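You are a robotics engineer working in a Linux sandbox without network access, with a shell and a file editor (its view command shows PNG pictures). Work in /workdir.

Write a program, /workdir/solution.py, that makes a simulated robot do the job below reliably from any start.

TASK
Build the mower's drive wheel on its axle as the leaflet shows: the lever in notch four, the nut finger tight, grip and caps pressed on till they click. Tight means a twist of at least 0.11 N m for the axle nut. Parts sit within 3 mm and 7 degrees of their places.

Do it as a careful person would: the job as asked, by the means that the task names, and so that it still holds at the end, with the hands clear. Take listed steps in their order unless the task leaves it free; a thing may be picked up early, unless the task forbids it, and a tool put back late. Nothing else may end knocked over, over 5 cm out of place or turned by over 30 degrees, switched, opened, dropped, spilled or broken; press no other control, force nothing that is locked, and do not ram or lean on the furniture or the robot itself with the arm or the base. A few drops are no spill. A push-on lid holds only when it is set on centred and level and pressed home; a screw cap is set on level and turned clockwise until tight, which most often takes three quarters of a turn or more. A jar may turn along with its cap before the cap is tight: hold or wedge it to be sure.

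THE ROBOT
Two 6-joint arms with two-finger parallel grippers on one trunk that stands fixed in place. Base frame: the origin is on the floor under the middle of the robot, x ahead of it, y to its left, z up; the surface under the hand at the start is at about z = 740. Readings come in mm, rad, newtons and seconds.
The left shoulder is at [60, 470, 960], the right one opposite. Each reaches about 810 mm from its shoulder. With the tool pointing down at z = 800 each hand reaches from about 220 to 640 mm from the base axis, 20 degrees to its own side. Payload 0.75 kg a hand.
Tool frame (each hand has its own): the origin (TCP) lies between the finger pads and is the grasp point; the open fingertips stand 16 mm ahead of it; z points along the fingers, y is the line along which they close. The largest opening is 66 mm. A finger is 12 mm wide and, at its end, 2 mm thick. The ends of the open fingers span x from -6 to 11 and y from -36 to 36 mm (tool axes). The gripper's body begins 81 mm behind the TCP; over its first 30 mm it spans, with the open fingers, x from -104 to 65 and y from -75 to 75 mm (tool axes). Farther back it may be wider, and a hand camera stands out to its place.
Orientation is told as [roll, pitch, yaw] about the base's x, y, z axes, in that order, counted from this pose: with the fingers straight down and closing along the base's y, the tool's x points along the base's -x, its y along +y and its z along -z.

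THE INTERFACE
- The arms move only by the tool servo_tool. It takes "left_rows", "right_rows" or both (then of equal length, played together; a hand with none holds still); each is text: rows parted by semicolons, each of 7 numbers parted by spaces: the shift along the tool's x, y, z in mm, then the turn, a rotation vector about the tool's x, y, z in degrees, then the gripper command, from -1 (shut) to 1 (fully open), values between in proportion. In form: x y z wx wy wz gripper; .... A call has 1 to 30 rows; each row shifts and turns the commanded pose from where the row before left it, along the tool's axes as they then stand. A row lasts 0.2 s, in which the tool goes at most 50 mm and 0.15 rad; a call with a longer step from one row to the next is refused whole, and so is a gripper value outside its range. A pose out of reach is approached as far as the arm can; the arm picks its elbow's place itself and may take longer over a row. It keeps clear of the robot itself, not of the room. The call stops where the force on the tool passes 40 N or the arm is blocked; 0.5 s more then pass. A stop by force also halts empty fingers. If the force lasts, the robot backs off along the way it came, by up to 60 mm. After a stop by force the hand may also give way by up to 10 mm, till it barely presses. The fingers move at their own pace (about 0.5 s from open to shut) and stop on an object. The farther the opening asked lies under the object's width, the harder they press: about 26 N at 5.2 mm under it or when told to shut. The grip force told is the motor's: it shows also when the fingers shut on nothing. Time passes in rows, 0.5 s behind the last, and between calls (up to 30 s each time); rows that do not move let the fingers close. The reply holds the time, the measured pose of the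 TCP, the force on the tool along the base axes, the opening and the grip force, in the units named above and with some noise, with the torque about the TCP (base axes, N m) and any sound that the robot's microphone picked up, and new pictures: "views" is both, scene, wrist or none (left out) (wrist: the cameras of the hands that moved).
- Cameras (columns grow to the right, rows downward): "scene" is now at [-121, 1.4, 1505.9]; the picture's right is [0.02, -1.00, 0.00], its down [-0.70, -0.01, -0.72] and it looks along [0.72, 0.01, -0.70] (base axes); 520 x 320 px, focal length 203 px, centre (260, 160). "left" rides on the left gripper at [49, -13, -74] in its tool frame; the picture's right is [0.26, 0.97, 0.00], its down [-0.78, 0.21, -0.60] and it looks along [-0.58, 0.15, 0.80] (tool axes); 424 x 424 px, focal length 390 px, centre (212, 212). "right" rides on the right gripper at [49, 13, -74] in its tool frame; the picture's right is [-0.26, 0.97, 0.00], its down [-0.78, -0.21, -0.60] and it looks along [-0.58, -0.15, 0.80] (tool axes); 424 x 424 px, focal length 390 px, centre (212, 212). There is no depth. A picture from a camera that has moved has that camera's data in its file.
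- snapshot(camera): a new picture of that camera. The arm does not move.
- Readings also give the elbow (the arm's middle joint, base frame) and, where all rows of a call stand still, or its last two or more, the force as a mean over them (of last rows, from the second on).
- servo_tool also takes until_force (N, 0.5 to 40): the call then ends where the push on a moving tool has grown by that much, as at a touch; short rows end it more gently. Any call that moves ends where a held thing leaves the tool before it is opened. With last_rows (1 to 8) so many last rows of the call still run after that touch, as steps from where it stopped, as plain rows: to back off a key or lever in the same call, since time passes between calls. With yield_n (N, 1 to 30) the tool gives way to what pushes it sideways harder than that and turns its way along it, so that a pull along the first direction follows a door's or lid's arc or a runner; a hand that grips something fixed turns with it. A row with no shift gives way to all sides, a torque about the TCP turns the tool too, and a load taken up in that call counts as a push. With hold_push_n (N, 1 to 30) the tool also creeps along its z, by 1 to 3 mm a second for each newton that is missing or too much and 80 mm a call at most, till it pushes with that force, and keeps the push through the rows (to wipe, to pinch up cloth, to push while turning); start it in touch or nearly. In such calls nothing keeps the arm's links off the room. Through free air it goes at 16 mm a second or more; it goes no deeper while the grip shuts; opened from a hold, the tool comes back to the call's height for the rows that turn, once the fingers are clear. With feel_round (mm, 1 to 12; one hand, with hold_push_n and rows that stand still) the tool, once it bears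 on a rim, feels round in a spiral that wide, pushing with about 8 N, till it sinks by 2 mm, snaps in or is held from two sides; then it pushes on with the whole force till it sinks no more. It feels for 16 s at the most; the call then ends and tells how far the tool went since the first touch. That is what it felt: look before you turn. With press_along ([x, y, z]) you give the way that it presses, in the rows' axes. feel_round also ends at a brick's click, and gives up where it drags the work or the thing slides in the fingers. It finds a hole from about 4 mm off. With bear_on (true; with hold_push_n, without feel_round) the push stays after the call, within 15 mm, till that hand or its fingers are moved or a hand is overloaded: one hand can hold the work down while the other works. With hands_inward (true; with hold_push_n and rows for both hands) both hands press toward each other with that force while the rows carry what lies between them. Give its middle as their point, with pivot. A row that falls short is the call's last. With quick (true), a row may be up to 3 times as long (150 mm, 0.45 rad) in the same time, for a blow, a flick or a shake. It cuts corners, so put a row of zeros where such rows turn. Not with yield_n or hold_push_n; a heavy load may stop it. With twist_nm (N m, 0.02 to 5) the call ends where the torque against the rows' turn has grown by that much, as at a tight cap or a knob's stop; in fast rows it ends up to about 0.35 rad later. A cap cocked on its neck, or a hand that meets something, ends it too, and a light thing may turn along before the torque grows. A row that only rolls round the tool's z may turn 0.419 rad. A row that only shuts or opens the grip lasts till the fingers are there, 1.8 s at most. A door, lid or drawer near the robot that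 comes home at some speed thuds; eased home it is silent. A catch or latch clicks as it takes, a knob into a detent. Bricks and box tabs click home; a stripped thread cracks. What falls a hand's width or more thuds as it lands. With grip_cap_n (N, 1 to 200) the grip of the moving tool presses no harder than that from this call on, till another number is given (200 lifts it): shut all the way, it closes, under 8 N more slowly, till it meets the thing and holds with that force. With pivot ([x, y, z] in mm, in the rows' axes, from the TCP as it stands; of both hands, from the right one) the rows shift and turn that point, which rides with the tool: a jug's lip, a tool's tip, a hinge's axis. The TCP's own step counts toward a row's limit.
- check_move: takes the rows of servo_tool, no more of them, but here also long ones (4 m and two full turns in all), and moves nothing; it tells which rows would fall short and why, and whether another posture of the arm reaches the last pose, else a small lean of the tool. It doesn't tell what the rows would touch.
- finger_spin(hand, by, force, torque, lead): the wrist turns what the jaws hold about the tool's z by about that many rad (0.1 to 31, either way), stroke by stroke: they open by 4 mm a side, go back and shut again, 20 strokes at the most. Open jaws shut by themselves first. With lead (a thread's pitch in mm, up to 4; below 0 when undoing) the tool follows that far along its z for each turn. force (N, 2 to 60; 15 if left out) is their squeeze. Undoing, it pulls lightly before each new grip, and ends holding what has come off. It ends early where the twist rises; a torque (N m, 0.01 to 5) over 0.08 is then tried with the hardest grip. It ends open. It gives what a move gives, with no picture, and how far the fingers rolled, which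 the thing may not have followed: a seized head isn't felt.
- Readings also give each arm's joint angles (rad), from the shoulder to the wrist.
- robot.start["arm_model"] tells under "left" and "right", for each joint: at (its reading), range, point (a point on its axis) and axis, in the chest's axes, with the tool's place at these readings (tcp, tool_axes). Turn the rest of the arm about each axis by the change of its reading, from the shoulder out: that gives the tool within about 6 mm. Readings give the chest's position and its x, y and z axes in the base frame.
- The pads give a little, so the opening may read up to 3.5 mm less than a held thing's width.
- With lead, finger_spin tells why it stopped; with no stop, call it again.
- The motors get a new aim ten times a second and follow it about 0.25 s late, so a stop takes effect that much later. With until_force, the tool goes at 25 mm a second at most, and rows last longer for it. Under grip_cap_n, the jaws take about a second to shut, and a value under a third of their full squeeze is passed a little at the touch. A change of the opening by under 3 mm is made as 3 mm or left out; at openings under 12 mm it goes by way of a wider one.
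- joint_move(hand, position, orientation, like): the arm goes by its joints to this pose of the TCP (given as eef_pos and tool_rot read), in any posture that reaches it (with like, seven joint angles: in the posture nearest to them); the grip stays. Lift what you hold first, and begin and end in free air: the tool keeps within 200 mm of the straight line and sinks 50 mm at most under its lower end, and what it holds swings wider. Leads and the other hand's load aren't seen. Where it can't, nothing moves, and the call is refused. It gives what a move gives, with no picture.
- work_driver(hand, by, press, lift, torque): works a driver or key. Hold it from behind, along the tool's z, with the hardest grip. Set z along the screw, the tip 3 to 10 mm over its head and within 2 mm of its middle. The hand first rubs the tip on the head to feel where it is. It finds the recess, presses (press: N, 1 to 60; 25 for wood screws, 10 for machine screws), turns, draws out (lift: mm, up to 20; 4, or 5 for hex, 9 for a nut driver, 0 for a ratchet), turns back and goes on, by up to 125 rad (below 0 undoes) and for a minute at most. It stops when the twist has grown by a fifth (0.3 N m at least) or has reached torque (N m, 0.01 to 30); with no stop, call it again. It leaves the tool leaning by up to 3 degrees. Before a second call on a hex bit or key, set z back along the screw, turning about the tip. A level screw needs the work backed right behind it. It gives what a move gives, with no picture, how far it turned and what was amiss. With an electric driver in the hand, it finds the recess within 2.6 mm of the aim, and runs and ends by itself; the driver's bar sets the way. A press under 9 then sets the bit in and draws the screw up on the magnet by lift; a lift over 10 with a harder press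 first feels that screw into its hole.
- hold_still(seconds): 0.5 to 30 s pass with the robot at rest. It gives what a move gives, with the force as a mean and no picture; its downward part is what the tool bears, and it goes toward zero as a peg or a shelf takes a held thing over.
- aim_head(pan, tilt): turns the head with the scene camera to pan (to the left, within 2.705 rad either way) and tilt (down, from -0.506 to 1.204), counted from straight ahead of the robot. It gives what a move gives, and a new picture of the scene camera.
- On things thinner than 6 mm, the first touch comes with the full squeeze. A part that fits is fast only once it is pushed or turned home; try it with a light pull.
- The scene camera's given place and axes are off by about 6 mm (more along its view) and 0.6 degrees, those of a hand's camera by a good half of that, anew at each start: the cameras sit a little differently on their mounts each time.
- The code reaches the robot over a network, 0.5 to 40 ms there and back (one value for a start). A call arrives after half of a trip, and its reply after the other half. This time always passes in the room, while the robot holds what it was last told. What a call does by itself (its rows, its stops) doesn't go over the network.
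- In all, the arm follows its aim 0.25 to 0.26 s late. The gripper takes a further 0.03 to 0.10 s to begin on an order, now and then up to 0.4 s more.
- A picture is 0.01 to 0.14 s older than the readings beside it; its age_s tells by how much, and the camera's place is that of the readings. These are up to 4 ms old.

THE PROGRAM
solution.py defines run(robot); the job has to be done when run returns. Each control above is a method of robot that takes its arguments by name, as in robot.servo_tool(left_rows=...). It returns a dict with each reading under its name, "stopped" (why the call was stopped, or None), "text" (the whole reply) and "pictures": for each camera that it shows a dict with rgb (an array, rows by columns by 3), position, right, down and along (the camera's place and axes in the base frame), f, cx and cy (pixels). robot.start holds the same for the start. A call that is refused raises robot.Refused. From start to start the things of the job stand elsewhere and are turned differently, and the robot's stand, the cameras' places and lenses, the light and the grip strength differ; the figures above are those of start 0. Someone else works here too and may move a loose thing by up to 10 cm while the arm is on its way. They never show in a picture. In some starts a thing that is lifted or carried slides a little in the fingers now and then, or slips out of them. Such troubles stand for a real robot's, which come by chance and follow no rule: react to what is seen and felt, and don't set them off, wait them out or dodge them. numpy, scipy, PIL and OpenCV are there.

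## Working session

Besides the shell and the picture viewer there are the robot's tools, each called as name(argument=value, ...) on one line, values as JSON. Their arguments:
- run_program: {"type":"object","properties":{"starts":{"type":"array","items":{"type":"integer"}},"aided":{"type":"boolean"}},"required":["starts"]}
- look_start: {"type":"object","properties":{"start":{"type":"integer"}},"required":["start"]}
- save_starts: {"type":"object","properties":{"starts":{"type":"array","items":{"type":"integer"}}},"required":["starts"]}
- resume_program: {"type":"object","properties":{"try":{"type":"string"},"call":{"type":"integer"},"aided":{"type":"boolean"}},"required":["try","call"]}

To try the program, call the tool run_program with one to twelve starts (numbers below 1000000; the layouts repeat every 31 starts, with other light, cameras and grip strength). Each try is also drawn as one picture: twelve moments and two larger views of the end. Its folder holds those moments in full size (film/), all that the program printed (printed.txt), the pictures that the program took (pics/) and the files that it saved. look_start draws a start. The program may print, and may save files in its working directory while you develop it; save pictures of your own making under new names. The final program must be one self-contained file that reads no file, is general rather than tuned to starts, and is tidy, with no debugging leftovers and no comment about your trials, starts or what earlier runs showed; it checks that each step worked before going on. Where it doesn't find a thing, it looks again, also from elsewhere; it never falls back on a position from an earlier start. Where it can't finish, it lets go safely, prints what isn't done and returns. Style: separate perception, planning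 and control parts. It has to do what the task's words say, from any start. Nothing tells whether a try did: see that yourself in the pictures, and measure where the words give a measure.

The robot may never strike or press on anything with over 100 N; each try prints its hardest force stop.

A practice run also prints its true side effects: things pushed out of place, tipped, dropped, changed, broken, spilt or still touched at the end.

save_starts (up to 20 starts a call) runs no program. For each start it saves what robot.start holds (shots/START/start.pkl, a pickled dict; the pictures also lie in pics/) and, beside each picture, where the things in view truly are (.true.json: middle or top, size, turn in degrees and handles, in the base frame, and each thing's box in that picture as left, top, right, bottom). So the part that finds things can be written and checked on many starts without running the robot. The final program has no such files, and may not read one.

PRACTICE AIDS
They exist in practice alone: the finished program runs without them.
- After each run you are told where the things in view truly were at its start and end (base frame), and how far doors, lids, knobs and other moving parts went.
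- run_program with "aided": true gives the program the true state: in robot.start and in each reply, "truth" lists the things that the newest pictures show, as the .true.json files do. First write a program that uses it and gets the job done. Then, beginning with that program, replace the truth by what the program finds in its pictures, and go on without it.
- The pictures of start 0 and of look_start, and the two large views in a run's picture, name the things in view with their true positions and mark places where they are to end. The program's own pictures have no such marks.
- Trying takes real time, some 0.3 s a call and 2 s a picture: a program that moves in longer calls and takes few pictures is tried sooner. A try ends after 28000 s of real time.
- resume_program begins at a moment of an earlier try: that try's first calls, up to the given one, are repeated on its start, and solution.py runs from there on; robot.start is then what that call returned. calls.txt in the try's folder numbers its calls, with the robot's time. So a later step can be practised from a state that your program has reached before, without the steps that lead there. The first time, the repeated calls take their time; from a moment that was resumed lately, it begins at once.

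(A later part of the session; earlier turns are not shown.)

```bash
cd /workdir && cat src/60_scout.py && sed -n 1,330p src/70_job.py
```

```text
# ====================================================================== control: looking round

class Scout:
    """Moves the cameras to find the fixture and the parts, and keeps the arms off each other."""

    def __init__(self, rig):
        self.rig, self.bench, self.busy = rig, None, None
        self.surveyed = False

    def obstacles(self, without=None):
        """Till the table has been searched, any spot of it may hold something as high as the axle."""
        unknown = [] if self.surveyed else [Block(oblong(0, 900, -900, 900), TABLE + AXLE_TOP)]
        return unknown + (self.bench.obstacles(without) if self.bench else [])

    def travel(self, arm, goal, load=np.zeros((0, 3)), picture=False):
        arm.state_aim()
        points, room = hand_points(arm.opening, arm.width)
        way = route(arm.linkage, arm.joints, goal, np.vstack([points, load]), np.r_[room, np.full(len(load), 3.0)],
                    self.obstacles(), step=30 if len(load) else 40)
        if not arm.follow(way, picture=picture):
            raise Trouble(f"the {arm.side} arm was stopped on its way: {arm.stop}")

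    def park(self, arm):
        self.travel(arm, arm.linkage.joints(pose(arm.linkage.shoulder + (200, 0, 10), tool_axes(0))))
        self.busy = None

    def use(self, side):
        """The arm of that side, with the other one out of its way."""
        if self.busy not in (None, side):
            self.park(self.rig.arms[self.busy])
        self.busy = side
        return self.rig.arms.get(side)

    def look_from(self, side, q):
        arm = self.use(side)
        if arm.opening < OPENING and clearance(arm.tool[None], *hand_points(OPENING), self.obstacles())[0] < 3:
            self.travel(arm, q)
        arm.opening = OPENING
        self.travel(arm, q, picture=True)
        return arm.view()

    def look_at(self, target, slant=0.7, other_than=()):
        """A close view of a point, about `slant` off plumb, from none of the places given."""
        options = []
        for side, arm in self.rig.arms.items():
            q, slants, distances = viewpoints(arm.gauge, target, (150, 185, 220), self.obstacles())
            costs = (3 * abs(slants - slant) + distances / 150 + 0.5 * strain(q) + (side != self.busy)
                     + abs((q - arm.joints) * JOINT_ARMS).max(1) / 400 * (side == self.busy))
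            for eye in other_than:
                costs += 3 * (np.linalg.norm((arm.linkage.tool(q) @ arm.gauge.mount)[:, :3, 3] - eye, axis=1) < 110)
            options += [(costs.min(), side, q[np.argmin(costs)])] if len(q) else []
        if not options:
            raise Trouble("no camera can be brought to look at the work")
        return self.look_from(*min(options, key=lambda option: option[0])[1:])

    def inspect(self, step, least):
        """Notes how a step's part sits on its shaft, or that no picture bears it out there by more than `least`.

        Returns the pictures that it took.
        """
        bench, kind, views = self.bench, step.kind, []
        seat, best = bench.seat(step), (least, None)
        bench.built.setdefault(step, seat)
        spot = (95, 0, LEVER_THICKNESS) if kind is LEVER else (0, 0, kind.height)
        for _ in range(3):
            view = self.look_at(carry(bench.fixture.pose @ seat, spot), other_than=[view.eye for view in views])
            views.append(view)
            fixture, bodies = bench.sight_fixture(view, step), bench.bodies(step)
            fit = fit_built(view, kind, fixture @ seat, step.depth + 2, bodies)
            score = fit.support + seal_evidence(view, kind, fit.pose, bodies)
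            note("  built", kind.name, round(fit.support, 2), round(score, 2), fit.count, offset(fit.pose, fixture @ seat) * (1, 1, 1, 57, 57, 57))  #D
            show(view, [(kind.shape, fit.pose), (FIXTURE, fixture)])  #D
            truth(self.rig, kind.name)  #D
            keep('built', view, step, fixture @ seat, bench, self.rig)  #D
            if score > best[0]:
                best = score, inverse(fixture) @ fit.pose
            if best[0] > SURE:
                break
        if best[1] is None:
            del bench.built[step]
        else:
            bench.built[step] = best[1]
        return views

    def find_fixture(self):
        for arm in self.rig.arms.values():
            arm.sync()
            self.park(arm)
        for pan, tilt in ((0, 0.85), (0.3, 0.7), (-0.3, 0.7), (0, 1.05)):
            view = View(self.rig.call("aim_head", pan=pan, tilt=tilt)["pictures"]["scene"])
            fixture = spot_fixture(view)
            board = None if fixture is None else spot_board(view, fixture)
            if board is not None:
                self.bench = Bench([arm.gauge for arm in self.rig.arms.values()], fixture, board)
                return
        raise Trouble("the fixture with the axle and the leaflet are nowhere to be seen")

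    def calibrate(self, side):
        """Learns an arm's errors from pictures of the fixture, taken in postures that differ widely."""
        gauge, bench, views = self.rig.arms[side].gauge, self.bench, []
        q, slant, distance = viewpoints(gauge, carry(bench.fixture.pose, (15, 0, 30)), (240, 280, 320), self.obstacles())
        first = q[np.argmin(slant + 0.2 * strain(q) + 0.3 * abs(q[:, 5]) - distance / 100)]
        for count in (8, 5):
            for posture in spread_out(q[slant < max(0.95, slant.min() + 0.3)], first, count):
                view = self.look_from(side, posture)
                fit = fit_fixture(view, bench.fixture.pose, 90 if not views else 45 if len(views) < 4 else 16)
                note("  fixture", side, round(fit.support, 2), offset(fit.pose, bench.fixture.pose)[:3])  #D
                if fit.support > 0.55:
                    bench.survey.add(view, bench.fixture, fit, 200)
                    bench.survey.solve()
                    views.append(view)
            if len(views) >= 7:
                return views
            first = q[np.argmin(slant + 0.5 * abs(abs(q[:, 5]) - 0.8))]
        raise Trouble(f"the {side} hand's camera does not make out the fixture")

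    def look_closer(self, search, find):
        eyes = [other.view.eye for other in search.finds if find.is_like(other)]
        try:
            view = self.look_at(carry(find.fit.pose, find.rest.middle), 0.6 if search.verdicts(find) else 0.3, eyes)
        except Trouble:
            view = find.view
            search.checks.append((find, 0.0))
        else:
            search.check(find, view)
        return view

    def hunt(self, views=(), near=None):
        """Searches the table for the parts that are not located.

        For parts that have been lost, it begins at `near`. These may lie in any way, so each gets two close views.
        """
        bench, wanted, lost = self.bench, self.bench.missing(), near is not None
        rests = ways_to_lie(wanted) if lost else [rest for rest in LAID_OUT if rest.kind in wanted]
        search = Search(wanted, rests, bench.obstacles())
        worth = 1 / (1 + (np.linalg.norm(bench.cells - near, axis=1) / 70) ** 4) if lost else np.ones(len(bench.cells))
        plan = SearchPlan([arm.gauge for arm in self.rig.arms.values()], bench.cells, worth, self.obstacles())
        views, chosen = list(views), []
        for _ in range(70):
            doubtful = [find for find in chosen if (lost or search.standing(find) < SURE) and len(search.verdicts(find)) < 2]
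            if len(chosen) == len(wanted) and not doubtful:
                break
            if views:
                view = views.pop()
                view.place()
                if not lost and plan.gain(view) < 0.02 * worth.sum():
                    continue
            elif doubtful and (len(chosen) == len(wanted) or plan.round):
                view = self.look_closer(search, doubtful[0])
            else:
                choice = plan.next_view(self.busy, self.rig.arms[self.busy or "left"].joints)
                if choice is None:
                    break
                view = self.look_from(*choice)
            plan.tick_off(view)
            bench.note_table(view)
            search.scan(view)
            chosen = search.best()
            note("  hunt", len(chosen), "of", len(wanted), "left", plan.left())  #D
        if lost: note("  rivals", sorted({(round(search.standing(f), 2), round(f.score, 2), int(round(f.rest.frame[2, 2])), f.rest.floor, *f.fit.pose[:2, 3].round().tolist()) for f in search.finds}, reverse=True)[:12])  #D
        for find in chosen:
            part = bench.admit(find, search.finds)
            note("  found", part.kind.name, round(find.score, 2), part.rest.frame[2, 2:].round(), part.middle, round(math.degrees(heading(part.mark.pose))))  #D
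        bench.survey.solve(3)
        self.surveyed = True


# ====================================================================== control: handling the parts

class Lost(Trouble):
    """A part has to be looked for, beginning at `near`."""

    def __init__(self, message, near):
        super().__init__(message)
        self.near = np.array([near[0], near[1], TABLE])


class Stuck(Trouble):
    """A part lies so that the fingers can't take it."""

    def __init__(self, part):
        super().__init__(f"there is no way to take the {part.kind.name}")
        self.part = part


class Missing(Trouble):
    """A part has been looked for in vain."""


class Hand:
    """An arm while it handles one part."""

    def __init__(self, scout, side, kind):
        self.scout, self.bench, self.rig, self.kind = scout, scout.bench, scout.rig, kind
        self.arm = scout.use(side)
        self.held, self.clearest = None, 0.0

    @property
    def part_pose(self):
        return self.arm.tool @ self.held

    def grips(self):
        return -5 < self.arm.width - self.kind.width < 3.5

    def check_grip(self):
        if not self.grips():
            where, self.held = self.part_pose[:3, 3], None
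            raise Lost(f"the {self.kind.name} is not in the fingers, which stand at {self.arm.width:.0f} mm", where)

    def must(self, done):
        if not done:
            if self.held is not None:
                self.check_grip()
            raise Trouble(f"the {self.arm.side} arm was stopped: {self.arm.stop}")

    def widest(self, tool):
        """The widest opening that there is room for at a pose."""
        for opening in (OPENING, 56, 46):
            if opening > self.kind.width + 12 and clearance(tool[None], *hand_points(opening), self.bench.obstacles())[0] > 5:
                return opening
        return min(OPENING, self.kind.width + 12)

    def lower(self, goal, over):
        """Brings the fingertips down to a pose from `over` above it, and lines them up on the way."""
        arm, tip = self.arm, np.array([3.15, 0, 16.3])
        self.must(arm.slide(shifted(goal, over * UP), 8))
        if over > 14:
            self.must(arm.slide(shifted(goal, 7 * UP), 4))
        arm.line_up(tip, carry(goal, tip), 1.0)
        for _ in range(3):
            self.must(arm.dip(tip, carry(goal, tip)[2]))
            note("    lower", offset(arm.tool, goal)[:3], arm.load)  #D
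            if abs(carry(arm.tool, tip)[2] - carry(goal, tip)[2]) < 1.0 or arm.load > 6:
                break

    def take(self, T, tool, floor=TABLE):
        """Shuts the fingers, with the tool at this pose, on a part that lies at T.

        A flat part on a floor is caught only by fingertips that bear on that floor.
        """
        arm, kind = self.arm, self.kind
        points = hand_points(kind.width)[0]
        lowest = points[np.argmin(carry(tool, points)[:, 2])]
        tool = shifted(tool, max(0, floor + 0.1 - carry(tool, lowest)[2]) * UP)
        arm.set_opening(kind.width + 2 * FINGER_GAP)
        self.lower(tool, max(8, min(25, kind.height - kind.low + 5)))
        if kind.flat and T[2, 3] < floor + 1:
            arm.press(tool, lowest * (1, 0, 1), 8)
            T = shifted(T, (carry(arm.tool, lowest)[2] - floor) * UP)
        self.shut(T)
        note("  shut", kind.name, arm.width, "off", offset(self.held, inverse(tool) @ T) * (1, 1, 1, 57, 57, 57))  #D

    def shut(self, T):
        self.arm.set_opening(0)
        self.held = inverse(self.arm.tool) @ T
        self.held[1, 3] -= carry(self.held, (self.kind.at, 0, self.kind.low))[1]

    def pick(self, part, move):
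        arm = self.arm
        hover = shifted(part.pose @ move.frame @ move.grasp, 40 * UP)
        arm.opening = self.widest(hover)
        self.scout.travel(arm, arm.linkage.joints(hover), picture=True)
        if not self.bench.confirm(part, arm.view(), 22):
            self.bench.remove(part)
            raise Lost(f"the {self.kind.name} is not where it was", part.middle)
        part.failed_grasps.append((arm.side, hover[:3, :3]))
        T = part.pose @ move.frame
        self.take(T, shifted(T @ move.grasp, -2 * UP * (abs(T[2, 2]) < 0.5)), TABLE + part.rest.floor)
        self.bench.remove(part, taken=self.grips())
        self.check_grip()
        self.must(arm.slide(shifted(arm.tool, 7 * UP), 3, free=False))
        aside = way_out(self.kind, self.part_pose, self.bench.obstacles()) * self.kind.wide
        if aside.any():
            self.must(arm.slide(shifted(arm.tool, aside), 4, free=False))
        self.must(arm.slide(shifted(arm.tool, 30 * UP), 8, picture=True))
        self.look()

    def look(self):
        """Sees how the part sits in the fingers now."""
        self.check_grip()
        view = self.arm.view()
        fit = fit_held(view, self.kind, view.tool @ self.held, [(FIXTURE, self.bench.fixture.pose)])
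        note("  held", round(fit.support, 2), fit.count, self.arm.width, offset(inverse(view.tool) @ fit.pose, self.held) * (1, 1, 1, 57, 57, 57))  #D
        show(view, [(self.kind.shape, fit.pose), (FIXTURE, self.bench.fixture.pose)])  #D
        keep('held', view, self.kind, view.tool @ self.held, self.bench, self.rig)  #D
        self.clearest = max(self.clearest, fit.support)
        if fit.support > 0.35:
            self.held = inverse(view.tool) @ fit.pose
        elif fit.support < 0.6 * self.clearest:
            raise Trouble(f"the {self.kind.name} no longer shows where it was in the fingers")
        if wrong_way_round(view, self.kind, view.tool @ self.held) > 0.12:
            self.held = self.held @ upside_down(self.kind).frame
            raise Trouble(f"the {self.kind.name} is the wrong way round in the fingers")
        return view

    def bring(self, target, lift):
        """Carries the part to `lift` above the target; returns the target as it is turned to suit the arm."""
        for _ in range(3):
            before, arm = self.held, self.arm
            turned = best_turn(arm.linkage, arm.joints, self.kind, target, self.held, self.bench.obstacles(), lift)
            if turned is None:
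                raise Trouble(f"the {self.kind.name} sits askew in the fingers")
            over = shifted(turned, lift * UP) @ inverse(self.held)
            climb = over[2, 3] - arm.tool[2, 3]
            if self.kind is WHEEL and climb > 10 and held_out(arm.linkage, over) > held_out(arm.linkage, arm.tool):
                self.rise(climb + 5)
            try:
                self.scout.travel(arm, arm.linkage.joints(over), held_points(self.kind, self.held), picture=True)
            finally:
                self.check_grip()
            view = self.look()
            change = offset(self.held, before)
            if norm(change[:3]) < 4 and angle_between(self.held[:3, 2], before[:3, 2]) < 0.07:
                break
        if not self.kind.keyed:
            turned = turned @ pose(R=turn_z(rotvec(turned[:3, :3].T @ self.part_pose[:3, :3])[2]))
        return turned, view

    def release(self):
        self.arm.set_opening(self.kind.width + 8)
        self.held = None

    def rise(self, by):
        self.must(self.arm.slide(shifted(self.arm.tool, by * UP), 8))

    def rise_over(self, height):
        """Goes straight up till the fingers, and what they hold, are above this height."""
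        points = hand_points(self.arm.opening)[0] if self.held is None else held_points(self.kind, self.held)
        self.rise(max(5, TABLE + height - carry(self.arm.tool, points)[:, 2].min()))

    def set_down(self, target, rest):
        """Puts the part on the table, to be taken anew."""
        arm = self.arm
        goal = self.bring(target, 25)[0] @ inverse(self.held)
        self.must(arm.slide(shifted(goal, 5 * UP), 6))
        self.must(arm.slide(shifted(goal, -1.5 * UP), 2.5, free=False))
        place = self.part_pose
        arm.relax()
        self.release()
        self.rise(40)
        arm.opening = self.widest(arm.tool)
        arm.play([], 2, picture=True)
        part = Part(rest, place if rest.frame[2, 2] > 0.5 else pose(
            carry(place, (0, 0, self.kind.height / 2)), turn_z(math.atan2(place[1, 2], place[0, 2]))))
        self.bench.parts.append(part)
        if not self.bench.confirm(part, arm.view(), 22):
            self.bench.remove(part)
            raise Lost(f"the {self.kind.name} is not where it was put", part.middle)

    def push_along(self, start, end):
        self.arm.opening = 0
        self.scout.travel(self.arm, self.arm.linkage.joints(shifted(start, 40 * UP)))
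        self.lower(start, 18)
        self.must(self.arm.slide(end, 3, free=False))
        self.rise(40)

    def back_off(self):
        """Frees the hand after something went wrong; what it holds goes back on the table."""
        self.arm.relax()
        if self.held is None or not self.grips():
            self.held = None
            self.arm.set_opening(max(self.arm.width, self.kind.width) + 8)
            self.rise_over(AXLE_TOP + 10)
            return
        self.rise_over(AXLE_TOP + 10)
        self.look()
        kind = LEVER if self.kind is LEVER_BY_POST else self.kind
        for rest in [upright(kind)] + [on_side(kind)] * (not kind.wide):
            place = spare_place(self.arm.linkage, self.arm.joints, self.bench, rest, self.held)
            if place is not None:
                self.set_down(place, rest)
                return
        raise Trouble(f"there is nowhere to put the {self.kind.name}")

    def let_go(self):
        """Lowers what the hand holds till it bears on something, free table if that can be; returns the place."""
        arm = self.arm
        arm.relax()
        if self.held is not None and self.part_pose[2, 3] > TABLE + AXLE_TOP:
            plain = grasp(self.kind, 0.0, 0.15)
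            place = spare_place(arm.linkage, arm.joints, self.bench, upright(self.kind), inverse(plain))
            if place is not None:
                with suppress(Trouble):
                    self.scout.travel(arm, arm.linkage.joints(shifted(place @ plain, 60 * UP)), held_points(self.kind, self.held))
        for _ in range(40 * (self.held is not None)):
            before = arm.tool[2, 3]
            if not arm.slide(shifted(arm.tool, -8 * UP), 3, free=False) or arm.tool[2, 3] > before - 2.5:
                break
        place = arm.tool[:3, 3]
        arm.relax()
        self.release()
        arm.slide(shifted(arm.tool, 50 * UP), 8)
        return place


class Fitter(Hand):
    """An arm while it builds in the part of one step. Heights count from the table."""

    def __init__(self, scout, side, step):
        super().__init__(scout, side, step.kind)
        self.step, self.seat = step, None

    @property
    def height(self):
        return self.part_pose[2, 3] - TABLE

    @property
    def home(self):
        return self.step.seat[2, 3]

    def tool_for(self, height, turn=0.0):
        """The tool's pose with the part on its shaft's axis at this height."""
        return shifted(self.seat @ pose(R=turn_z(turn)), (height - self.home) * UP) @ inverse(self.held)

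    def report(self, tag):  #D
        note("  " + tag, round(self.height, 1), offset(self.part_pose, self.seat) * (1, 1, 1, 57, 57, 57), np.array(self.rig.reading[self.arm.side + "_contact_force"]), self.arm.width, self.rig.reading["clock"])  #D
        peek(self)  #D

    def approach(self):
        """Brings the part over its shaft."""
        bench, step = self.bench, self.step
        seat, view = self.bring(bench.fixture.pose @ bench.seat(step), step.depth + 18)
        fixture = bench.sight_fixture(view, step, [(self.kind.shape, view.tool @ self.held)])
        self.seat = pose(carry(fixture, bench.seat(step)[:3, 3]), seat[:3, :3])
        self.must(self.arm.slide(self.tool_for(step.ledges[0] + 9), 4))

    def retake(self, tool):
        """Takes a part that is on its shaft but not in its seat, and frees it."""
        arm, bench, step = self.arm, self.bench, self.step
        T = levelled(bench.fixture.pose @ bench.built[step])
        arm.opening = self.kind.width + 2 * FINGER_GAP
        self.scout.travel(arm, arm.linkage.joints(shifted(tool, max(25, TABLE + step.ledges[0] + 10 - T[2, 3]) * UP)))
        self.take(T, tool)
        self.look()
        del bench.built[step]
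        self.seat = bench.fixture.pose @ bench.seat(step)
        if not self.kind.keyed:
            self.seat = pose(self.seat[:3, 3], T[:3, :3])
        elif abs(wrap(heading(self.seat) - heading(self.part_pose))) > 0.5:
            raise Trouble(f"the {self.kind.name} is turned far from its place")
        if step.key and self.height < step.key + 3:
            self.must(arm.slide(shifted(arm.tool, (step.key + 3 - self.height) * UP), 3, free=False))
        self.wiggle(self.height + 3, 0.05 if self.kind.keyed else 0.3)
        self.look()

    def pass_ledge(self, ledge):
        """Lowers the part past a ledge: by sight first, then by feel."""
        arm, free = self.arm, ledge == self.step.ledges[0]
        turn = (lambda: wrap(heading(self.seat) - heading(self.part_pose))) if self.kind.keyed else None
        for attempt in range(6):
            if self.height < ledge - 1.8:
                return
            if attempt:
                self.must(arm.slide(self.tool_for(ledge + 7), 4, free=False, picture=True))
                self.look()
            self.must(arm.slide(self.tool_for(ledge + 3.5), 4, free=free))
            arm.line_up(self.held[:3, 3], (*self.seat[:2, 3], TABLE + ledge), 0.6, turn, rounds=6 if free else 2)
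            self.must(arm.dip(self.held[:3, 3], TABLE + ledge - 4, free=False))
            self.report("dipped %d" % ledge)  #D
            if self.height > ledge - 1.8:
                self.must(arm.slide(self.tool_for(ledge - 3), 1.5, free=False))
                self.report("slid")  #D
            if self.kind.keyed and arm.load > 4.5:
                self.look()
            if self.height > ledge - 1.8 and attempt:
                arm.feel(2 + 0.5 * attempt)
                self.look()
                self.report("felt")  #D
        if self.height > ledge - 1.8:
            raise Trouble(f"the {self.kind.name} does not go onto its shaft")

    def wiggle(self, height, angle):
        """Turns the part to and fro while it bears lightly on its way to this height."""
        start = self.height
        turns = angle * np.sin(np.linspace(0, 1.5 * TURN, 25)[1:]) * np.linspace(1, 0.6, 24)
        heights = np.interp(range(24), (0, 3, 23), (start, height, height))
        self.must(self.arm.follow(self.arm.linkage.joints(np.array(list(map(self.tool_for, heights, turns))), LEAST_BEND), free=False))
        self.report("wiggled")  #D

    def thread(self):
        """Takes the part down its shaft, as far as it goes without force."""
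        arm, step = self.arm, self.step
        for ledge in step.ledges:
            self.pass_ledge(ledge)
        if step.key:
            if self.height > step.key + 2:
                self.must(arm.slide(self.tool_for(step.key + 1), 4, free=False))
            self.wiggle(max(self.home, min(self.height, step.key) - 2.5), 0.05)
        goal, stalls = self.home + step.short, 0
        while self.height > goal + 1 and stalls < 2:
            before = self.height
            if stalls and not self.kind.keyed:
                self.wiggle(max(goal - 1.5, before - 6), 0.15)
            else:
                self.must(arm.slide(self.tool_for(max(goal - 1.5, before - 8)), 3, free=False))
```

```bash
cd /workdir && sed -n 330,730p src/70_job.py
```

```text
                self.must(arm.slide(self.tool_for(max(goal - 1.5, before - 8)), 3, free=False))
                self.report("down")  #D
            stalls = stalls + 1 if self.height > before - 2.5 else 0

    def fit_on(self):
        """Takes the held part from over its shaft as far down as it goes, and the hand away."""
        step, bench = self.step, self.bench
        self.thread()
        if self.kind.keyed and self.height > step.key + 10:
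            raise Trouble(f"the {self.kind.name} sticks {self.height - self.home:.0f} mm above its seat")
        if self.kind is WHEEL:
            self.arm.press(self.tool_for(self.height), self.held[:3, 3], 20)
        self.arm.relax()
        self.pass_ledge(step.ledges[-1])
        height, turn = self.height, heading(self.part_pose) - heading(bench.fixture.pose)
        self.release()
        bench.built[step] = pose((*bench.seat(step)[:2, 3], height), turn_z(turn))
        self.rise_over(max(step.ledges[0], height + self.kind.height) + 10)


class Tamper(Hand):
    """An arm while it presses a part home with its fingertips."""

    def __init__(self, scout, side, step):
        super().__init__(scout, side, step.kind)
        self.step = step

    def get_over(self, axes, tip):
        """Brings the fingertips over the part; returns the middle of its top and the level way to the axle."""
        arm, bench, step = self.arm, self.bench, self.step
        top = np.r_[bench.seat(step)[:2, 3], bench.built[step][2, 3] + self.kind.height]
        over = np.r_[top[:2], max(top[2] + 20, step.ledges[0] + 10)]
        arm.opening = self.kind.width + 8 if step.tamp else 0
        self.scout.travel(arm, arm.linkage.joints(pose(carry(bench.fixture.pose, over), axes) @ pose(-tip)), picture=True)
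        fixture = bench.sight_fixture(arm.view(), step)
        return carry(fixture, top), fixture[:3, :3] @ unit(-top * (1, 1, 0))

    def press_home(self, axes, tip):
        """The grip sits beyond the plate's edge, so it is pressed toward the axle too, lest the lever tips."""
        arm, step, clicks = self.arm, self.step, self.rig.clicks
        top, inward = self.get_over(axes, tip)
        inward = inward * (self.kind is GRIP)
        tool = pose(top + 2 * inward, axes) @ pose(-tip)
        above = 4 + self.kind.radius * math.sin(tilt_of(self.bench.built[step]))
        self.must(arm.slide(shifted(tool, (above + 6) * UP), 6))
        self.must(arm.slide(shifted(tool, above * UP), 3))
        arm.line_up(tip, carry(tool, tip), 0.7)
        if carry(arm.tool, tip)[2] < top[2] + above - 2.5:
            self.must(arm.dip(tip, top[2] + above))
        arm.set_opening(step.tamp)
        if arm.width > step.tamp + 3:
            raise Trouble(f"the fingers have caught the {self.kind.name} instead of coming down on it")
        for _ in range(12):
            before = carry(arm.tool, tip)[2]
            self.must(arm.slide(shifted(tool, (before - 6 - top[2]) * UP), 3, free=False))
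            note("  tamp", carry(arm.tool, tip) - top, arm.load, arm.width, arm.side, "lean", round(57 * math.asin(tool[2, 0])))  #D
            if arm.load > 4.5 or carry(arm.tool, tip)[2] > before - 1.5:
                break
        arm.press(tool, tip, 35, lambda: self.rig.clicks > clicks, 0.4 * inward - UP)
        note("  tamped", carry(arm.tool, tip)[2] - self.kind.height - TABLE, step.seat[2, 3])  #D
        arm.relax()
        self.rise(4)
        if step.tamp:
            arm.set_opening(self.kind.width + 8)
        self.rise_over(max(step.ledges[0], step.seat[2, 3] + self.kind.height) + 10)


class Screwer(Hand):
    """An arm while it turns the nut down, stroke by stroke. Headings fall as the nut turns clockwise."""

    PROOF, FIRM = 0.15, 0.24

    def __init__(self, scout, step, sweep):
        super().__init__(scout, sweep.side, NUT)
        self.step, self.sweep = step, sweep
        self.nut = levelled(self.bench.fixture.pose @ self.bench.built[step])
        self.grasp = grasp(NUT, 0.0, sweep.lean)

    @property
    def height(self):
        return self.nut[2, 3] - TABLE

    @property
    def turn(self):
        """The heading of the tool, counted as the sweep counts it."""
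        middle = (self.sweep.first + self.sweep.last) / 2
        return middle + wrap(heading(self.arm.tool @ inverse(self.grasp)) - middle)

    def tool_at(self, turn, rise=0.0):
        return pose(self.nut[:3, 3] + rise * UP, turn_z(turn)) @ self.grasp

    def swing_to(self, goal, rises, pace, **options):
        """Swings the tool round the axle, while its height over the nut goes from the one rise to the other."""
        start = self.turn
        tools = [self.tool_at(start + (goal - start) * share, np.interp(share, (0, 1), rises))
                 for share in eased(abs(goal - start), pace)]
        return self.arm.follow(self.arm.linkage.joints(np.array(tools), LEAST_BEND), **options)

    def see_nut(self, trust):
        """Takes the nut's turn from the picture, and its place with this much trust."""
        view = self.arm.view()
        fit = fit_nut(view, self.nut, self.bench.bodies(self.step))
        note("    nut", round(fit.support, 2), fit.count, offset(fit.pose, self.nut) * (1, 1, 1, 57, 57, 57), fit.pose[2, 3] - TABLE)  #D
        show(view, [(NUT.shape, fit.pose)])  #D
        truth(self.rig, NUT.name)  #D
        if fit.support > DOUBTFUL:
            turn = heading(self.nut) + wrap(heading(fit.pose) - heading(self.nut), FLAT)
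            self.nut = pose(self.nut[:3, 3] + trust * (fit.pose - self.nut)[:3, 3], turn_z(turn))
        self.bench.built[self.step] = inverse(self.bench.fixture.pose) @ self.nut

    def flat_before(self, turn):
        """The nearest heading, not beyond this one by much, at which the fingers lie on the nut's flats."""
        return min(turn, turn + 0.2 - (turn + 0.2 - heading(self.nut)) % FLAT)

    def get_over(self):
        arm, bench = self.arm, self.bench
        arm.opening = Sweep.OPENING
        self.scout.travel(arm, arm.linkage.joints(self.tool_at(self.flat_before(self.sweep.first), 24)), picture=True)
        self.nut[:2, 3] = bench.sight_fixture(arm.view(), self.step)[:2, 3]
        self.see_nut(0.5)
        self.must(self.swing_to(self.flat_before(self.sweep.first), (24, 14), 0.14))

    def take_flats(self):
        arm, tip = self.arm, fingertip(self.sweep.lean)[0]
        start = self.flat_before(self.sweep.first)
        rise = carry(arm.tool, tip)[2] - carry(self.tool_at(start), tip)[2]
        self.must(self.swing_to(start, (rise, max(rise, 1.0) if rise > 5 else 1.0), 0.14))
        for spare in (0, 1.5, 3):
            goal = self.tool_at(start, spare)
            if rise > 5 or spare or norm((carry(arm.tool, tip) - carry(goal, tip))[:2]) > 2:
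                self.lower(goal, 8 if rise > 5 else 3)
            elif carry(arm.tool, tip)[2] > carry(goal, tip)[2] + 1:
                self.must(arm.dip(tip, carry(goal, tip)[2]))
            arm.set_opening(0)
            if self.grips():
                return
            arm.set_opening(Sweep.OPENING)
        raise Trouble("the fingers do not get hold of the nut on the axle")

    def stroke(self, most, pace, twist):
        """Turns the nut by `most`, or till the sweep ends or the twist is reached.

        Returns how far the picture shows it to have turned, and whether it held the twist.
        """
        arm, start, was = self.arm, self.turn, heading(self.nut)
        angle, drop = min(most, start - self.sweep.last), THREAD_PITCH / TURN
        self.swing_to(start - angle, (-2.5, -2.5 - drop * angle), pace, free=False, twist_nm=twist)
        turned, stop = max(0.0, start - self.turn), arm.stop
        note("  stroke", round(57.3 * start), round(57.3 * turned), twist, self.rig.reading[arm.side + "_wrist_torque"], np.array(self.rig.reading[arm.side + "_contact_force"]), arm.width, self.height)  #D
        arm.relax()
        arm.opening = Sweep.OPENING
        arm.play([], 3, picture=True)
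        self.nut = pose(self.nut[:3, 3] - drop * turned * UP, turn_z(start - turned))
        self.see_nut(0.35)
        return turned - (turned + 0.35 + heading(self.nut) - was) % FLAT + 0.35, "torque" in (stop or "")

    def tighten(self):
        """Whether the nut has come to stand fast against a twist that is more than enough.

        The last strokes are short, so that a nut which stays behind doesn't look like one that has turned.
        """
        self.get_over()
        proven, stands, last_stretch, top = False, 0, 0.0, self.height
        for count in range(80):
            self.take_flats()
            nearly_home = self.height < self.step.seat[2, 3] + 1.6
            if proven or stands or last_stretch > 1.5 * TURN:
                advance, held = self.stroke(0.55, 0.04, self.FIRM if proven else self.PROOF)
            else:
                advance, held = self.stroke(TURN, 0.08 if nearly_home else 0.13, self.PROOF)
            proven = nearly_home and (held or proven and advance < 0.4)
            stands = stands + 1 if advance < 0.15 else 0
            last_stretch += advance * nearly_home
            note("    advance", round(57.3 * advance), stands, proven)  #D
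            if stands >= (2 if proven else 4) or count == 14 and self.height > top - 2.5:
                break
        self.rise_over(AXLE_TOP + 12)
        return proven and stands >= 2


# ====================================================================== the job

def misfit(step, seat, found):
    """What is wrong with how a part sits; None if nothing is."""
    if found[2, 3] - seat[2, 3] > 2.5:
        return f"stands {found[2, 3] - seat[2, 3]:.0f} mm above its seat"
    if tilt_of(found) > 0.09:
        return "sits cocked"
    if step.kind.keyed and abs(wrap(heading(found) - heading(seat))) > 0.08:
        return "is turned from its place"
    return None


def can_be_driven(step, found):
    """Whether a part is so far on its shaft that pressing or screwing takes it home."""
    if step.tight or step.kind is NUT:
        return found[2, 3] < step.ledges[-1] - 1.5 and tilt_of(found) < (0.35 if step.tight else 0.15)
    return step.tamp is not None


class Job:
    """Takes the leaflet's steps in their order, and checks each before it goes on."""

    def __init__(self, robot):
        self.rig = Rig(robot)
        self.scout, self.hand = Scout(self.rig), None
        self.linkages = [arm.linkage for arm in self.rig.arms.values()]

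    @property
    def bench(self):
        return self.scout.bench

    def survey(self):
        self.scout.find_fixture()
        self.scout.hunt(self.scout.calibrate("left") + self.scout.calibrate("right"))

    def plan(self, step, parts, keep_off=()):
        plans = [(part, next_move(self.linkages, self.bench, part, step, keep_off)) for part in parts]
        plans = [(part, move) for part, move in plans if move]
        if not parts:
            raise Missing(f"the {step.kind.name} is not found")
        if not plans:
            raise Stuck(parts[0])
        part, move = min(plans, key=lambda plan: plan[1].cost)
        note(step.kind.name, move.side, "cost", round(move.cost, 1), "lean", np.degrees(math.asin(move.grasp[2, 0])).round(), "via", None if move.rest is None else move.target[:3, 3])  #D
        return part, move

    def shift(self, part, move):
        self.hand = Hand(self.scout, move.side, move.hold)
        self.hand.pick(part, move)
        self.hand.set_down(move.target, move.rest)

    def nudge(self, part):
        """Pushes a part that can't be taken as it lies, and finds it again."""
        plan = toppling_push if part.kind is LEVER and part.rest.lying else freeing_push
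        choice = plan(self.linkages, self.bench, part)
        if choice is None:
            raise Trouble(f"there is no way to push the {part.kind.name} free")
        self.hand = Hand(self.scout, choice[0], part.kind)
        self.hand.push_along(*choice[1:])
        self.hand = None
        self.bench.remove(part)
        self.scout.hunt(near=part.middle)

    def clear_way(self, step, *stops):
        """Moves aside the parts that this step's part would cover or hem in, at its seat or at other poses."""
        bench = self.bench
        coming = [bulk.placed(T) for T in (bench.fixture.pose @ bench.seat(step), *stops) for bulk in step.kind.bulk]
        for part in list(bench.parts):
            if part.kind is not step.kind and in_the_way(self.linkages, bench, part, coming):
                later = next(later for later in STEPS if later.kind is part.kind and later not in bench.built)
                self.shift(*self.plan(later, [part], coming))

    def fetch(self, step):
        """Brings a step's part over its shaft, by way of other places on the table if need be."""
        for lever in [part for part in self.bench.parts if part.kind is LEVER and part.rest.lying]:
            self.nudge(lever)
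        self.clear_way(step)
        for _ in range(4):
            part, move = self.plan(step, [part for part in self.bench.parts if part.kind is step.kind])
            if move.rest is None:
                self.hand = Fitter(self.scout, move.side, step)
                self.hand.pick(part, move)
                self.hand.approach()
                return
            if step.kind is WHEEL:
                self.clear_way(step, move.target)
            self.shift(part, move)
        raise Trouble(f"the {step.kind.name} does not come within reach of its seat")

    def retake(self, step, tried):
        choice = second_grasp(self.linkages, self.bench, step, tried)
        if choice is None:
            raise Trouble(f"there is no way to take the {step.kind.name} on its shaft")
        self.hand = Fitter(self.scout, choice[0], step)
        self.hand.retake(choice[1])

    def tamp(self, step):
        choice = tamping_pose(self.linkages, self.bench, step, self.scout.busy)
        if choice is None:
            raise Trouble(f"there is no way to press the {step.kind.name}")
        self.hand = Tamper(self.scout, choice[0], step)
        self.hand.press_home(*choice[1:])

    def screw(self, step, tried):
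        sweep = best_sweep(self.linkages, self.bench, step, tried)
        if sweep is None:
            raise Trouble("there is no way to turn the nut")
        note("  sweep", sweep.side, np.degrees([sweep.lean, sweep.first, sweep.last]))  #D
        tried.append(sweep)
        self.hand = Screwer(self.scout, step, sweep)
        return self.hand.tighten()

    def free_hand(self):
        """Gets the working hand empty and clear; returns the place where a part was lost on the way, if any."""
        hand, self.hand, near = self.hand, None, None
        for _ in range(3 * (hand is not None)):
            try:
                hand.back_off()
                return near
            except Lost as lost:
                near = lost.near
            except Trouble as trouble:
                print(trouble)
        return hand and np.r_[hand.let_go()[:2], TABLE]

    def recover(self, step, troubles):
        """Frees the hand, and finds again whatever is no longer known to be anywhere.

        The more has gone wrong, the more it takes to believe that the part is on its shaft.
        After every other trouble, a part on the table is looked for anew: it may not lie as it seemed to.
        """
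        bench, near, views = self.bench, self.free_hand(), []
        if isinstance(troubles[-1], Stuck) and len(troubles) % 2:
            self.nudge(troubles[-1].part)
            return
        near = getattr(troubles[-1], "near", None) if near is None else near
        if near is None and step not in bench.built and len(troubles) % 2 == 0:
            for part in [part for part in bench.parts if part.kind is step.kind]:
                bench.remove(part)
                near = part.middle
        seat = carry(bench.fixture.pose, bench.seat(step)[:3, 3] * (1, 1, 0))
        if step in bench.built or step.kind in bench.missing() and (near is None or norm(near - seat) < 40):
            views = self.scout.inspect(step, min(SURE, DOUBTFUL + 0.05 * len(troubles)))
        if bench.missing():
            self.scout.hunt(views, seat if near is None else near)

    def build(self, step):
        """Works at one step till its part is seen in its seat, and has clicked or is tight if it is to."""
        bench, clicks = self.bench, self.rig.clicks
        closings, sweeps, troubles, drives = [], [], [], 0
        for _ in range(12):
            try:
                self.hand = None
                if step not in bench.built:
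                    self.fetch(step)
                elif drives >= 3 or not can_be_driven(step, bench.built[step]):
                    self.retake(step, closings)
                if self.hand:
                    closings.append(self.hand.arm.tool[:3, 1])
                    self.hand.fit_on()
                    drives = 0
                drives += 1
                fast = step.kind is not NUT or self.screw(step, sweeps)
                if step.tamp is not None and (drives > 1 or step.tight and not (step.clicks and self.rig.clicks > clicks)):
                    self.tamp(step)
                self.hand = None
                self.scout.inspect(step, FAINT + 0.05)
                if step not in bench.built:
                    raise Trouble(f"the {step.kind.name} does not show on its shaft")
                fault = misfit(step, bench.seat(step), bench.built[step])
                if not fault and step.clicks and self.rig.clicks == clicks and drives < 3:
                    fault = "has not clicked"
                if not fault and fast:
                    bench.built[step] = pose(bench.seat(step)[:3, 3], turn_z(heading(bench.built[step])))
                    return
                print(f"the {step.kind.name} {fault or 'is not tight yet'}")
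            except Trouble as trouble:
                print(trouble)
                troubles.append(trouble)
                if sum(isinstance(trouble, Missing) for trouble in troubles) > 2:
                    raise
                with suppress(Trouble):
                    self.recover(step, troubles)
        raise Trouble(f"the {step.kind.name} could not be seated")

    def withdraw(self):
        """Lets go of whatever is held, and takes the hands away."""
        with suppress(Trouble, self.rig.robot.Refused):
            self.free_hand()
        with suppress(Trouble, self.rig.robot.Refused):
            self.scout.use(None)


def run(robot):
    #F job, left = Job(robot), list(STEPS)
    job = resumed(robot) or Job(robot)  #D
    left = [step for step in STEPS[:LAST] if not job.bench or step not in job.bench.built][:MOST]  #D
    try:
        if not job.bench:  #D
            job.survey()  #D
        #F job.survey()
        while left:
            job.hand = None  #D
            checkpoint(job, left[0].kind.name)  #D
            meddle(job, left[0])  #D
            job.build(left[0])
            left.pop(0)
    except (Trouble, robot.Refused) as trouble:
        print(f"Stopping: {trouble}")
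    job.withdraw()
    print("Not done: " + ", ".join(step.kind.name for step in left) if left else "The wheel is built.")
```

```bash
cd /workdir && cat dev/lg.py; cat dev/devtail.py | head -c 7000; grep -c "out of reach" runs/04[01]_*/calls.txt | head -30; ls runs/041_start157
```

```text
import pickle,sys,numpy as np
np.set_printoptions(precision=1,suppress=True,linewidth=220)
L=pickle.load(open('/workdir/runs/%s/log.pkl'%sys.argv[1],'rb'));a,b=int(sys.argv[2]),int(sys.argv[3]);off=int(sys.argv[4]) if len(sys.argv)>4 else 0
for i in range(a,b+1):
    if i-off>=len(L): break
    if 'clock' not in L[i-off][2]: continue
    n,kw,r=L[i-off];s='left' if ('left_rows' in kw or kw.get('hand')=='left') else 'right';rows=kw.get(s+'_rows','').split(';')
    print(i,s[0],len(rows),'g',rows[-1].split()[-1] if rows[-1] else n,'t',r['clock'],np.array(r[s+'_eef_pos']),'F',np.array(r[s+'_contact_force']),'T',r[s+'_wrist_torque'],'w',r[s+'_gripper_width'],r[s+'_grasp_force'],r[s+'_joint angles'])


import pickle as _pk, traceback as _tb, os as _os
np.set_printoptions(precision=1,suppress=True,linewidth=200)
LOG=[];MOVES=[];PUSHES=[];PEEK=False;LAST=99;MOST=99;_N=[0,0];_OUT=open('notes.txt','w')
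def note(*a): print('%4d'%_N[0],*a,file=_OUT,flush=True)
def show(view,things):
    im=cv2.resize((255*(view.rgb[...,::-1]/255.)**.75).astype('u1'),None,fx=1.5,fy=1.5,interpolation=cv2.INTER_CUBIC)
    for (sh,T),col in zip(things,[(255,255,0),(255,0,255),(0,255,0)]):
        for u,v in view.project(carry(T,visible_edges(view,sh,T,[t for t in things if t[0] is not sh],pitch=5)[0]))*1.5: im[int(v-.5):int(v+1.5),int(u-.5):int(u+1.5)]=col
    im=im[::-1,::-1].copy();cv2.putText(im,str(_N[0]),(5,25),0,.9,(0,255,255),2);_os.makedirs('show',exist_ok=True);_N[1]+=1;cv2.imwrite('show/%04d_%03d.jpg'%tuple(_N),im)
class Spy:
    def __init__(s,robot): s._r=robot;s.start=robot.start;s.Refused=robot.Refused;LOG.append(('start',{},robot.start))
    def __getattr__(s,name):
        f=getattr(s._r,name)
        def g(**kw):
            r=f(**kw);_N[0]+=1;LOG.append((name,kw,{k:v for k,v in r.items() if k!='pictures'}))
            if r['stopped']: note('STOP',r['stopped'].split('):')[-1].split(';')[0][:90])
            for l in r['text'].split('\n'):
                if 'sound' in l or 'click' in l or 'heard' in l: note('SOUND',l)
            return r
        return g
def savelog(): _pk.dump(LOG,open('log.pkl','wb'));_pk.dump(MOVES,open('moves.pkl','wb'));_pk.dump([p[:3]+({k:v for k,v in p[3].items() if k!='pictures'},)+p[4:] for p in PUSHES],open('pushes.pkl','wb'))
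_run=run
_print=print
def print(*a,**k):
    _print(*a,**k)
    if 'file' not in k: note('PRINT',*a)
def run(robot):
    try: _run(Spy(robot))
    except Exception as e: note(_tb.format_exc()[-900:]);_print(repr(e)[:200])
    savelog()

RESUME=None;FORCE=[]
def _named():
    d={k:v for k,v in globals().items() if isinstance(v,Kind)}
    for k,v in list(d.items()): d['up'+k]=upright(v);d['side'+k]=on_side(v)
    d.update({'step%d'%i:s for i,s in enumerate(STEPS)});d.update({'laid%d'%i:s for i,s in enumerate(LAID_OUT)})
    d.update({'cls'+k:v for k,v in globals().items() if isinstance(v,type) and v.__module__==Kind.__module__})
    return d
import types as _ty
def _rebuild(name): 
    c=globals()[name];return c.__new__(c)
def _enc(o,memo,ids):
    if id(o) in ids: return ('@',ids[id(o)])
    if isinstance(o,Spy): return ('@','robot')
    if id(o) in memo: return ('#',id(o))
    if type(o).__module__==Kind.__module__ and hasattr(o,'__dict__'):
        memo[id(o)]=None;memo[id(o)]=(type(o).__name__,{k:_enc(v,memo,ids) for k,v in o.__dict__.items() if k not in('edge_maps','openness')});return ('#',id(o))
    if isinstance(o,dict): return ('d',[(_enc(k,memo,ids),_enc(v,memo,ids)) for k,v in o.items()])
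    if isinstance(o,(list,tuple,set)): return (type(o).__name__,[_enc(v,memo,ids) for v in o])
    return ('v',o)
def checkpoint(scout,tag=''):
    memo={};root=_enc(scout,memo,{id(v):k for k,v in _named().items()})
    _pk.dump((root,memo),open('state_%d.pkl'%_N[0],'wb'));note('CHECKPOINT',tag)
def restore(path,robot):
    root,memo=_pk.load(open(path,'rb'));names=_named();names['robot']=robot
    objs={i:_rebuild(c) for i,(c,_) in memo.items()}
    def dec(e):
        t,v=e
        if t=='@': return names[v]
        if t=='#': return objs[v]
        if t=='d': return {dec(a):dec(b) for a,b in v}
        if t=='v': return v
        return {'list':list,'tuple':tuple,'set':set}[t](dec(x) for x in v)
    for i,(c,d) in memo.items(): objs[i].__dict__.update({k:dec(v) for k,v in d.items()})
    for o in objs.values():
        if isinstance(o,Bench) and not hasattr(o,'board'): o.board=shifted(o.fixture.pose@pose((0,270,0)),(o.fixture.expected-o.fixture.pose)[:3,3])
    return dec(root)
def resumed(robot):
    import glob
    if robot.start['clock']<1: return None
    for path,call,clock,code in FORCE:
        if abs(clock-robot.start['clock'])<3:
            job=restore('/workdir/runs/'+path+'.pkl',robot);_N[0]=call;job.rig.reading=robot.start;bench=job.bench
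            exec(code,{**globals(),**locals()});return job
    key='%.1f %s %s'%(robot.start['clock'],np.round(robot.start['left_eef_pos']),np.round(robot.start['right_eef_pos']))
    for f in sorted(glob.glob('/workdir/runs/*/state_*.pkl'),reverse=True)[:400]:
        if RESUME and not any(r in f for r in RESUME): continue
        s=restore(f,robot);r=s.rig.reading
        if abs(r['clock']-robot.start['clock'])<3 and all(norm(np.array(robot.start[side+'_eef_pos'])-r[side+'_eef_pos'])<1.5 for side in HANDS):
            _N[0]=int(f.split('_')[-1][:-4]);note('resume',f,robot.start['clock']-r['clock'],[np.array(robot.start[side+'_eef_pos'])-r[side+'_eef_pos'] for side in HANDS])
            s.rig.reading=robot.start;return s
    raise RuntimeError('no state '+key)
def truth(rig,*names):
    for t in rig.reading.get('truth',[]):
        if any(n in str(t.get('name')) for n in names): note('   TRUTH',t['centre'],'yaw',t['yaw'],'tilt',t['tilt'],'z',t['foot_top_z'][0]-740)
def keep(tag,view,what,expected,bench,rig):
    kind=getattr(what,'kind',what);_os.makedirs('keep',exist_ok=True)
    ts=[t for t in rig.reading.get('truth',[]) if t['name']==kind.name]
    t=min(ts,key=lambda t:norm(np.array(t['centre'])-expected[:3,3])) if ts else None
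    _pk.dump(dict(tag=tag,kind=kind.name,step=STEPS.index(what) if what in STEPS else None,pic=dict(rgb=view.rgb,f=view.focal,cx=view.centre[0],cy=view.centre[1]),camera=view.camera,tool=view.tool,opening=view.opening,expected=expected,
      fixture=bench.fixture.pose,built={STEPS.index(s):T for s,T in bench.built.items()},truth=t),open('keep/%04d_%s.pkl'%(_N[0],tag),'wb'))
def peek(hand):
    if not PEEK: return
    old=hand.rig.reading;r=hand.rig.call('snapshot',camera=hand.arm.side);hand.rig.reading={**old,'pictures':r['pictures'],'truth':r.get('truth',[])}
    T=hand.part_pose;ts=[t for t in r.get('truth',[]) if t['name']==hand.kind.name]
    if ts:
        t=min(ts,key=lambda t:norm(np.array(t['centre'])-T[:3,3]));note('      true',t['foot_top_z'][0]-740,'tilt',t['tilt'],'yaw',t['yaw'])
    v=hand.arm.view();show(v,[(hand.kind.shape,T)]);keep('peek',v,hand.kind,T,hand.bench,hand.rig);hand.rig.reading=old

ODD={}
def put(job,part,rest):
    b=job.bench;kind=part.kind;lk=job.linkages;others=b.obstacles(part)+(part.bulk if part.rest.stays else []);ways=[]
    srcs=sources_of(lk,part,kind,b.obstacles());rng=np.random.default_rng(_N[0])
    for T in free_places(b,rest,others,9 if rest.period==TURN else 24):
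        stop=station(lk,kind,T@rest.frame,others+[k.placed(T) for k in rest.bulk],40,rest)
        for s in srcs: c,how=link(s,stop);ways.append((c+rng.random()*2,how,s,stop))
    cost,(arm,turn,lean),s,t=min(ways,key=lambda w:w[0])
    if not np.isfinite(cost): raise Trouble('meddle: no way')
    job.shift(part,Move(cost,HANDS[arm],kind,inverse(part.pose)@s.pose,grasp(kind,GRASP_TURNS[turn],GRASP_LEANS[lean]),t.pose,rest))
def meddle(job,step):runs/040_start124/calls.txt:0
runs/040_start129/calls.txt:0
runs/040_start131/calls.txt:0
runs/040_start132/calls.txt:0
runs/040_start133/calls.txt:0
runs/040_start135/calls.txt:0
runs/040_start136/calls.txt:0
runs/040_start138/calls.txt:0
runs/040_start139/calls.txt:0
runs/040_start140/calls.txt:0
runs/040_start142/calls.txt:0
runs/040_start144/calls.txt:0
runs/041_start156/calls.txt:0
runs/041_start157/calls.txt:0
runs/041_start158/calls.txt:0
runs/041_start159/calls.txt:0
runs/041_start161/calls.txt:0
runs/041_start162/calls.txt:0
runs/041_start165/calls.txt:0
runs/041_start168/calls.txt:0
runs/041_start171/calls.txt:0
runs/041_start172/calls.txt:0
runs/041_start174/calls.txt:0
runs/041_start175/calls.txt:0
calls.txt
film
film.png
keep
log.pkl
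moves.pkl
notes.txt
pics
printed.txt
pushes.pkl
show
solution.py
state_1049.pkl
state_141.pkl
state_210.pkl
state_246.pkl
state_319.pkl
state_383.pkl
state_413.pkl
state_455.pkl
state_496.pkl
state_540.pkl
state_66.pkl
state_827.pkl
state_886.pkl
state_915.pkl
```

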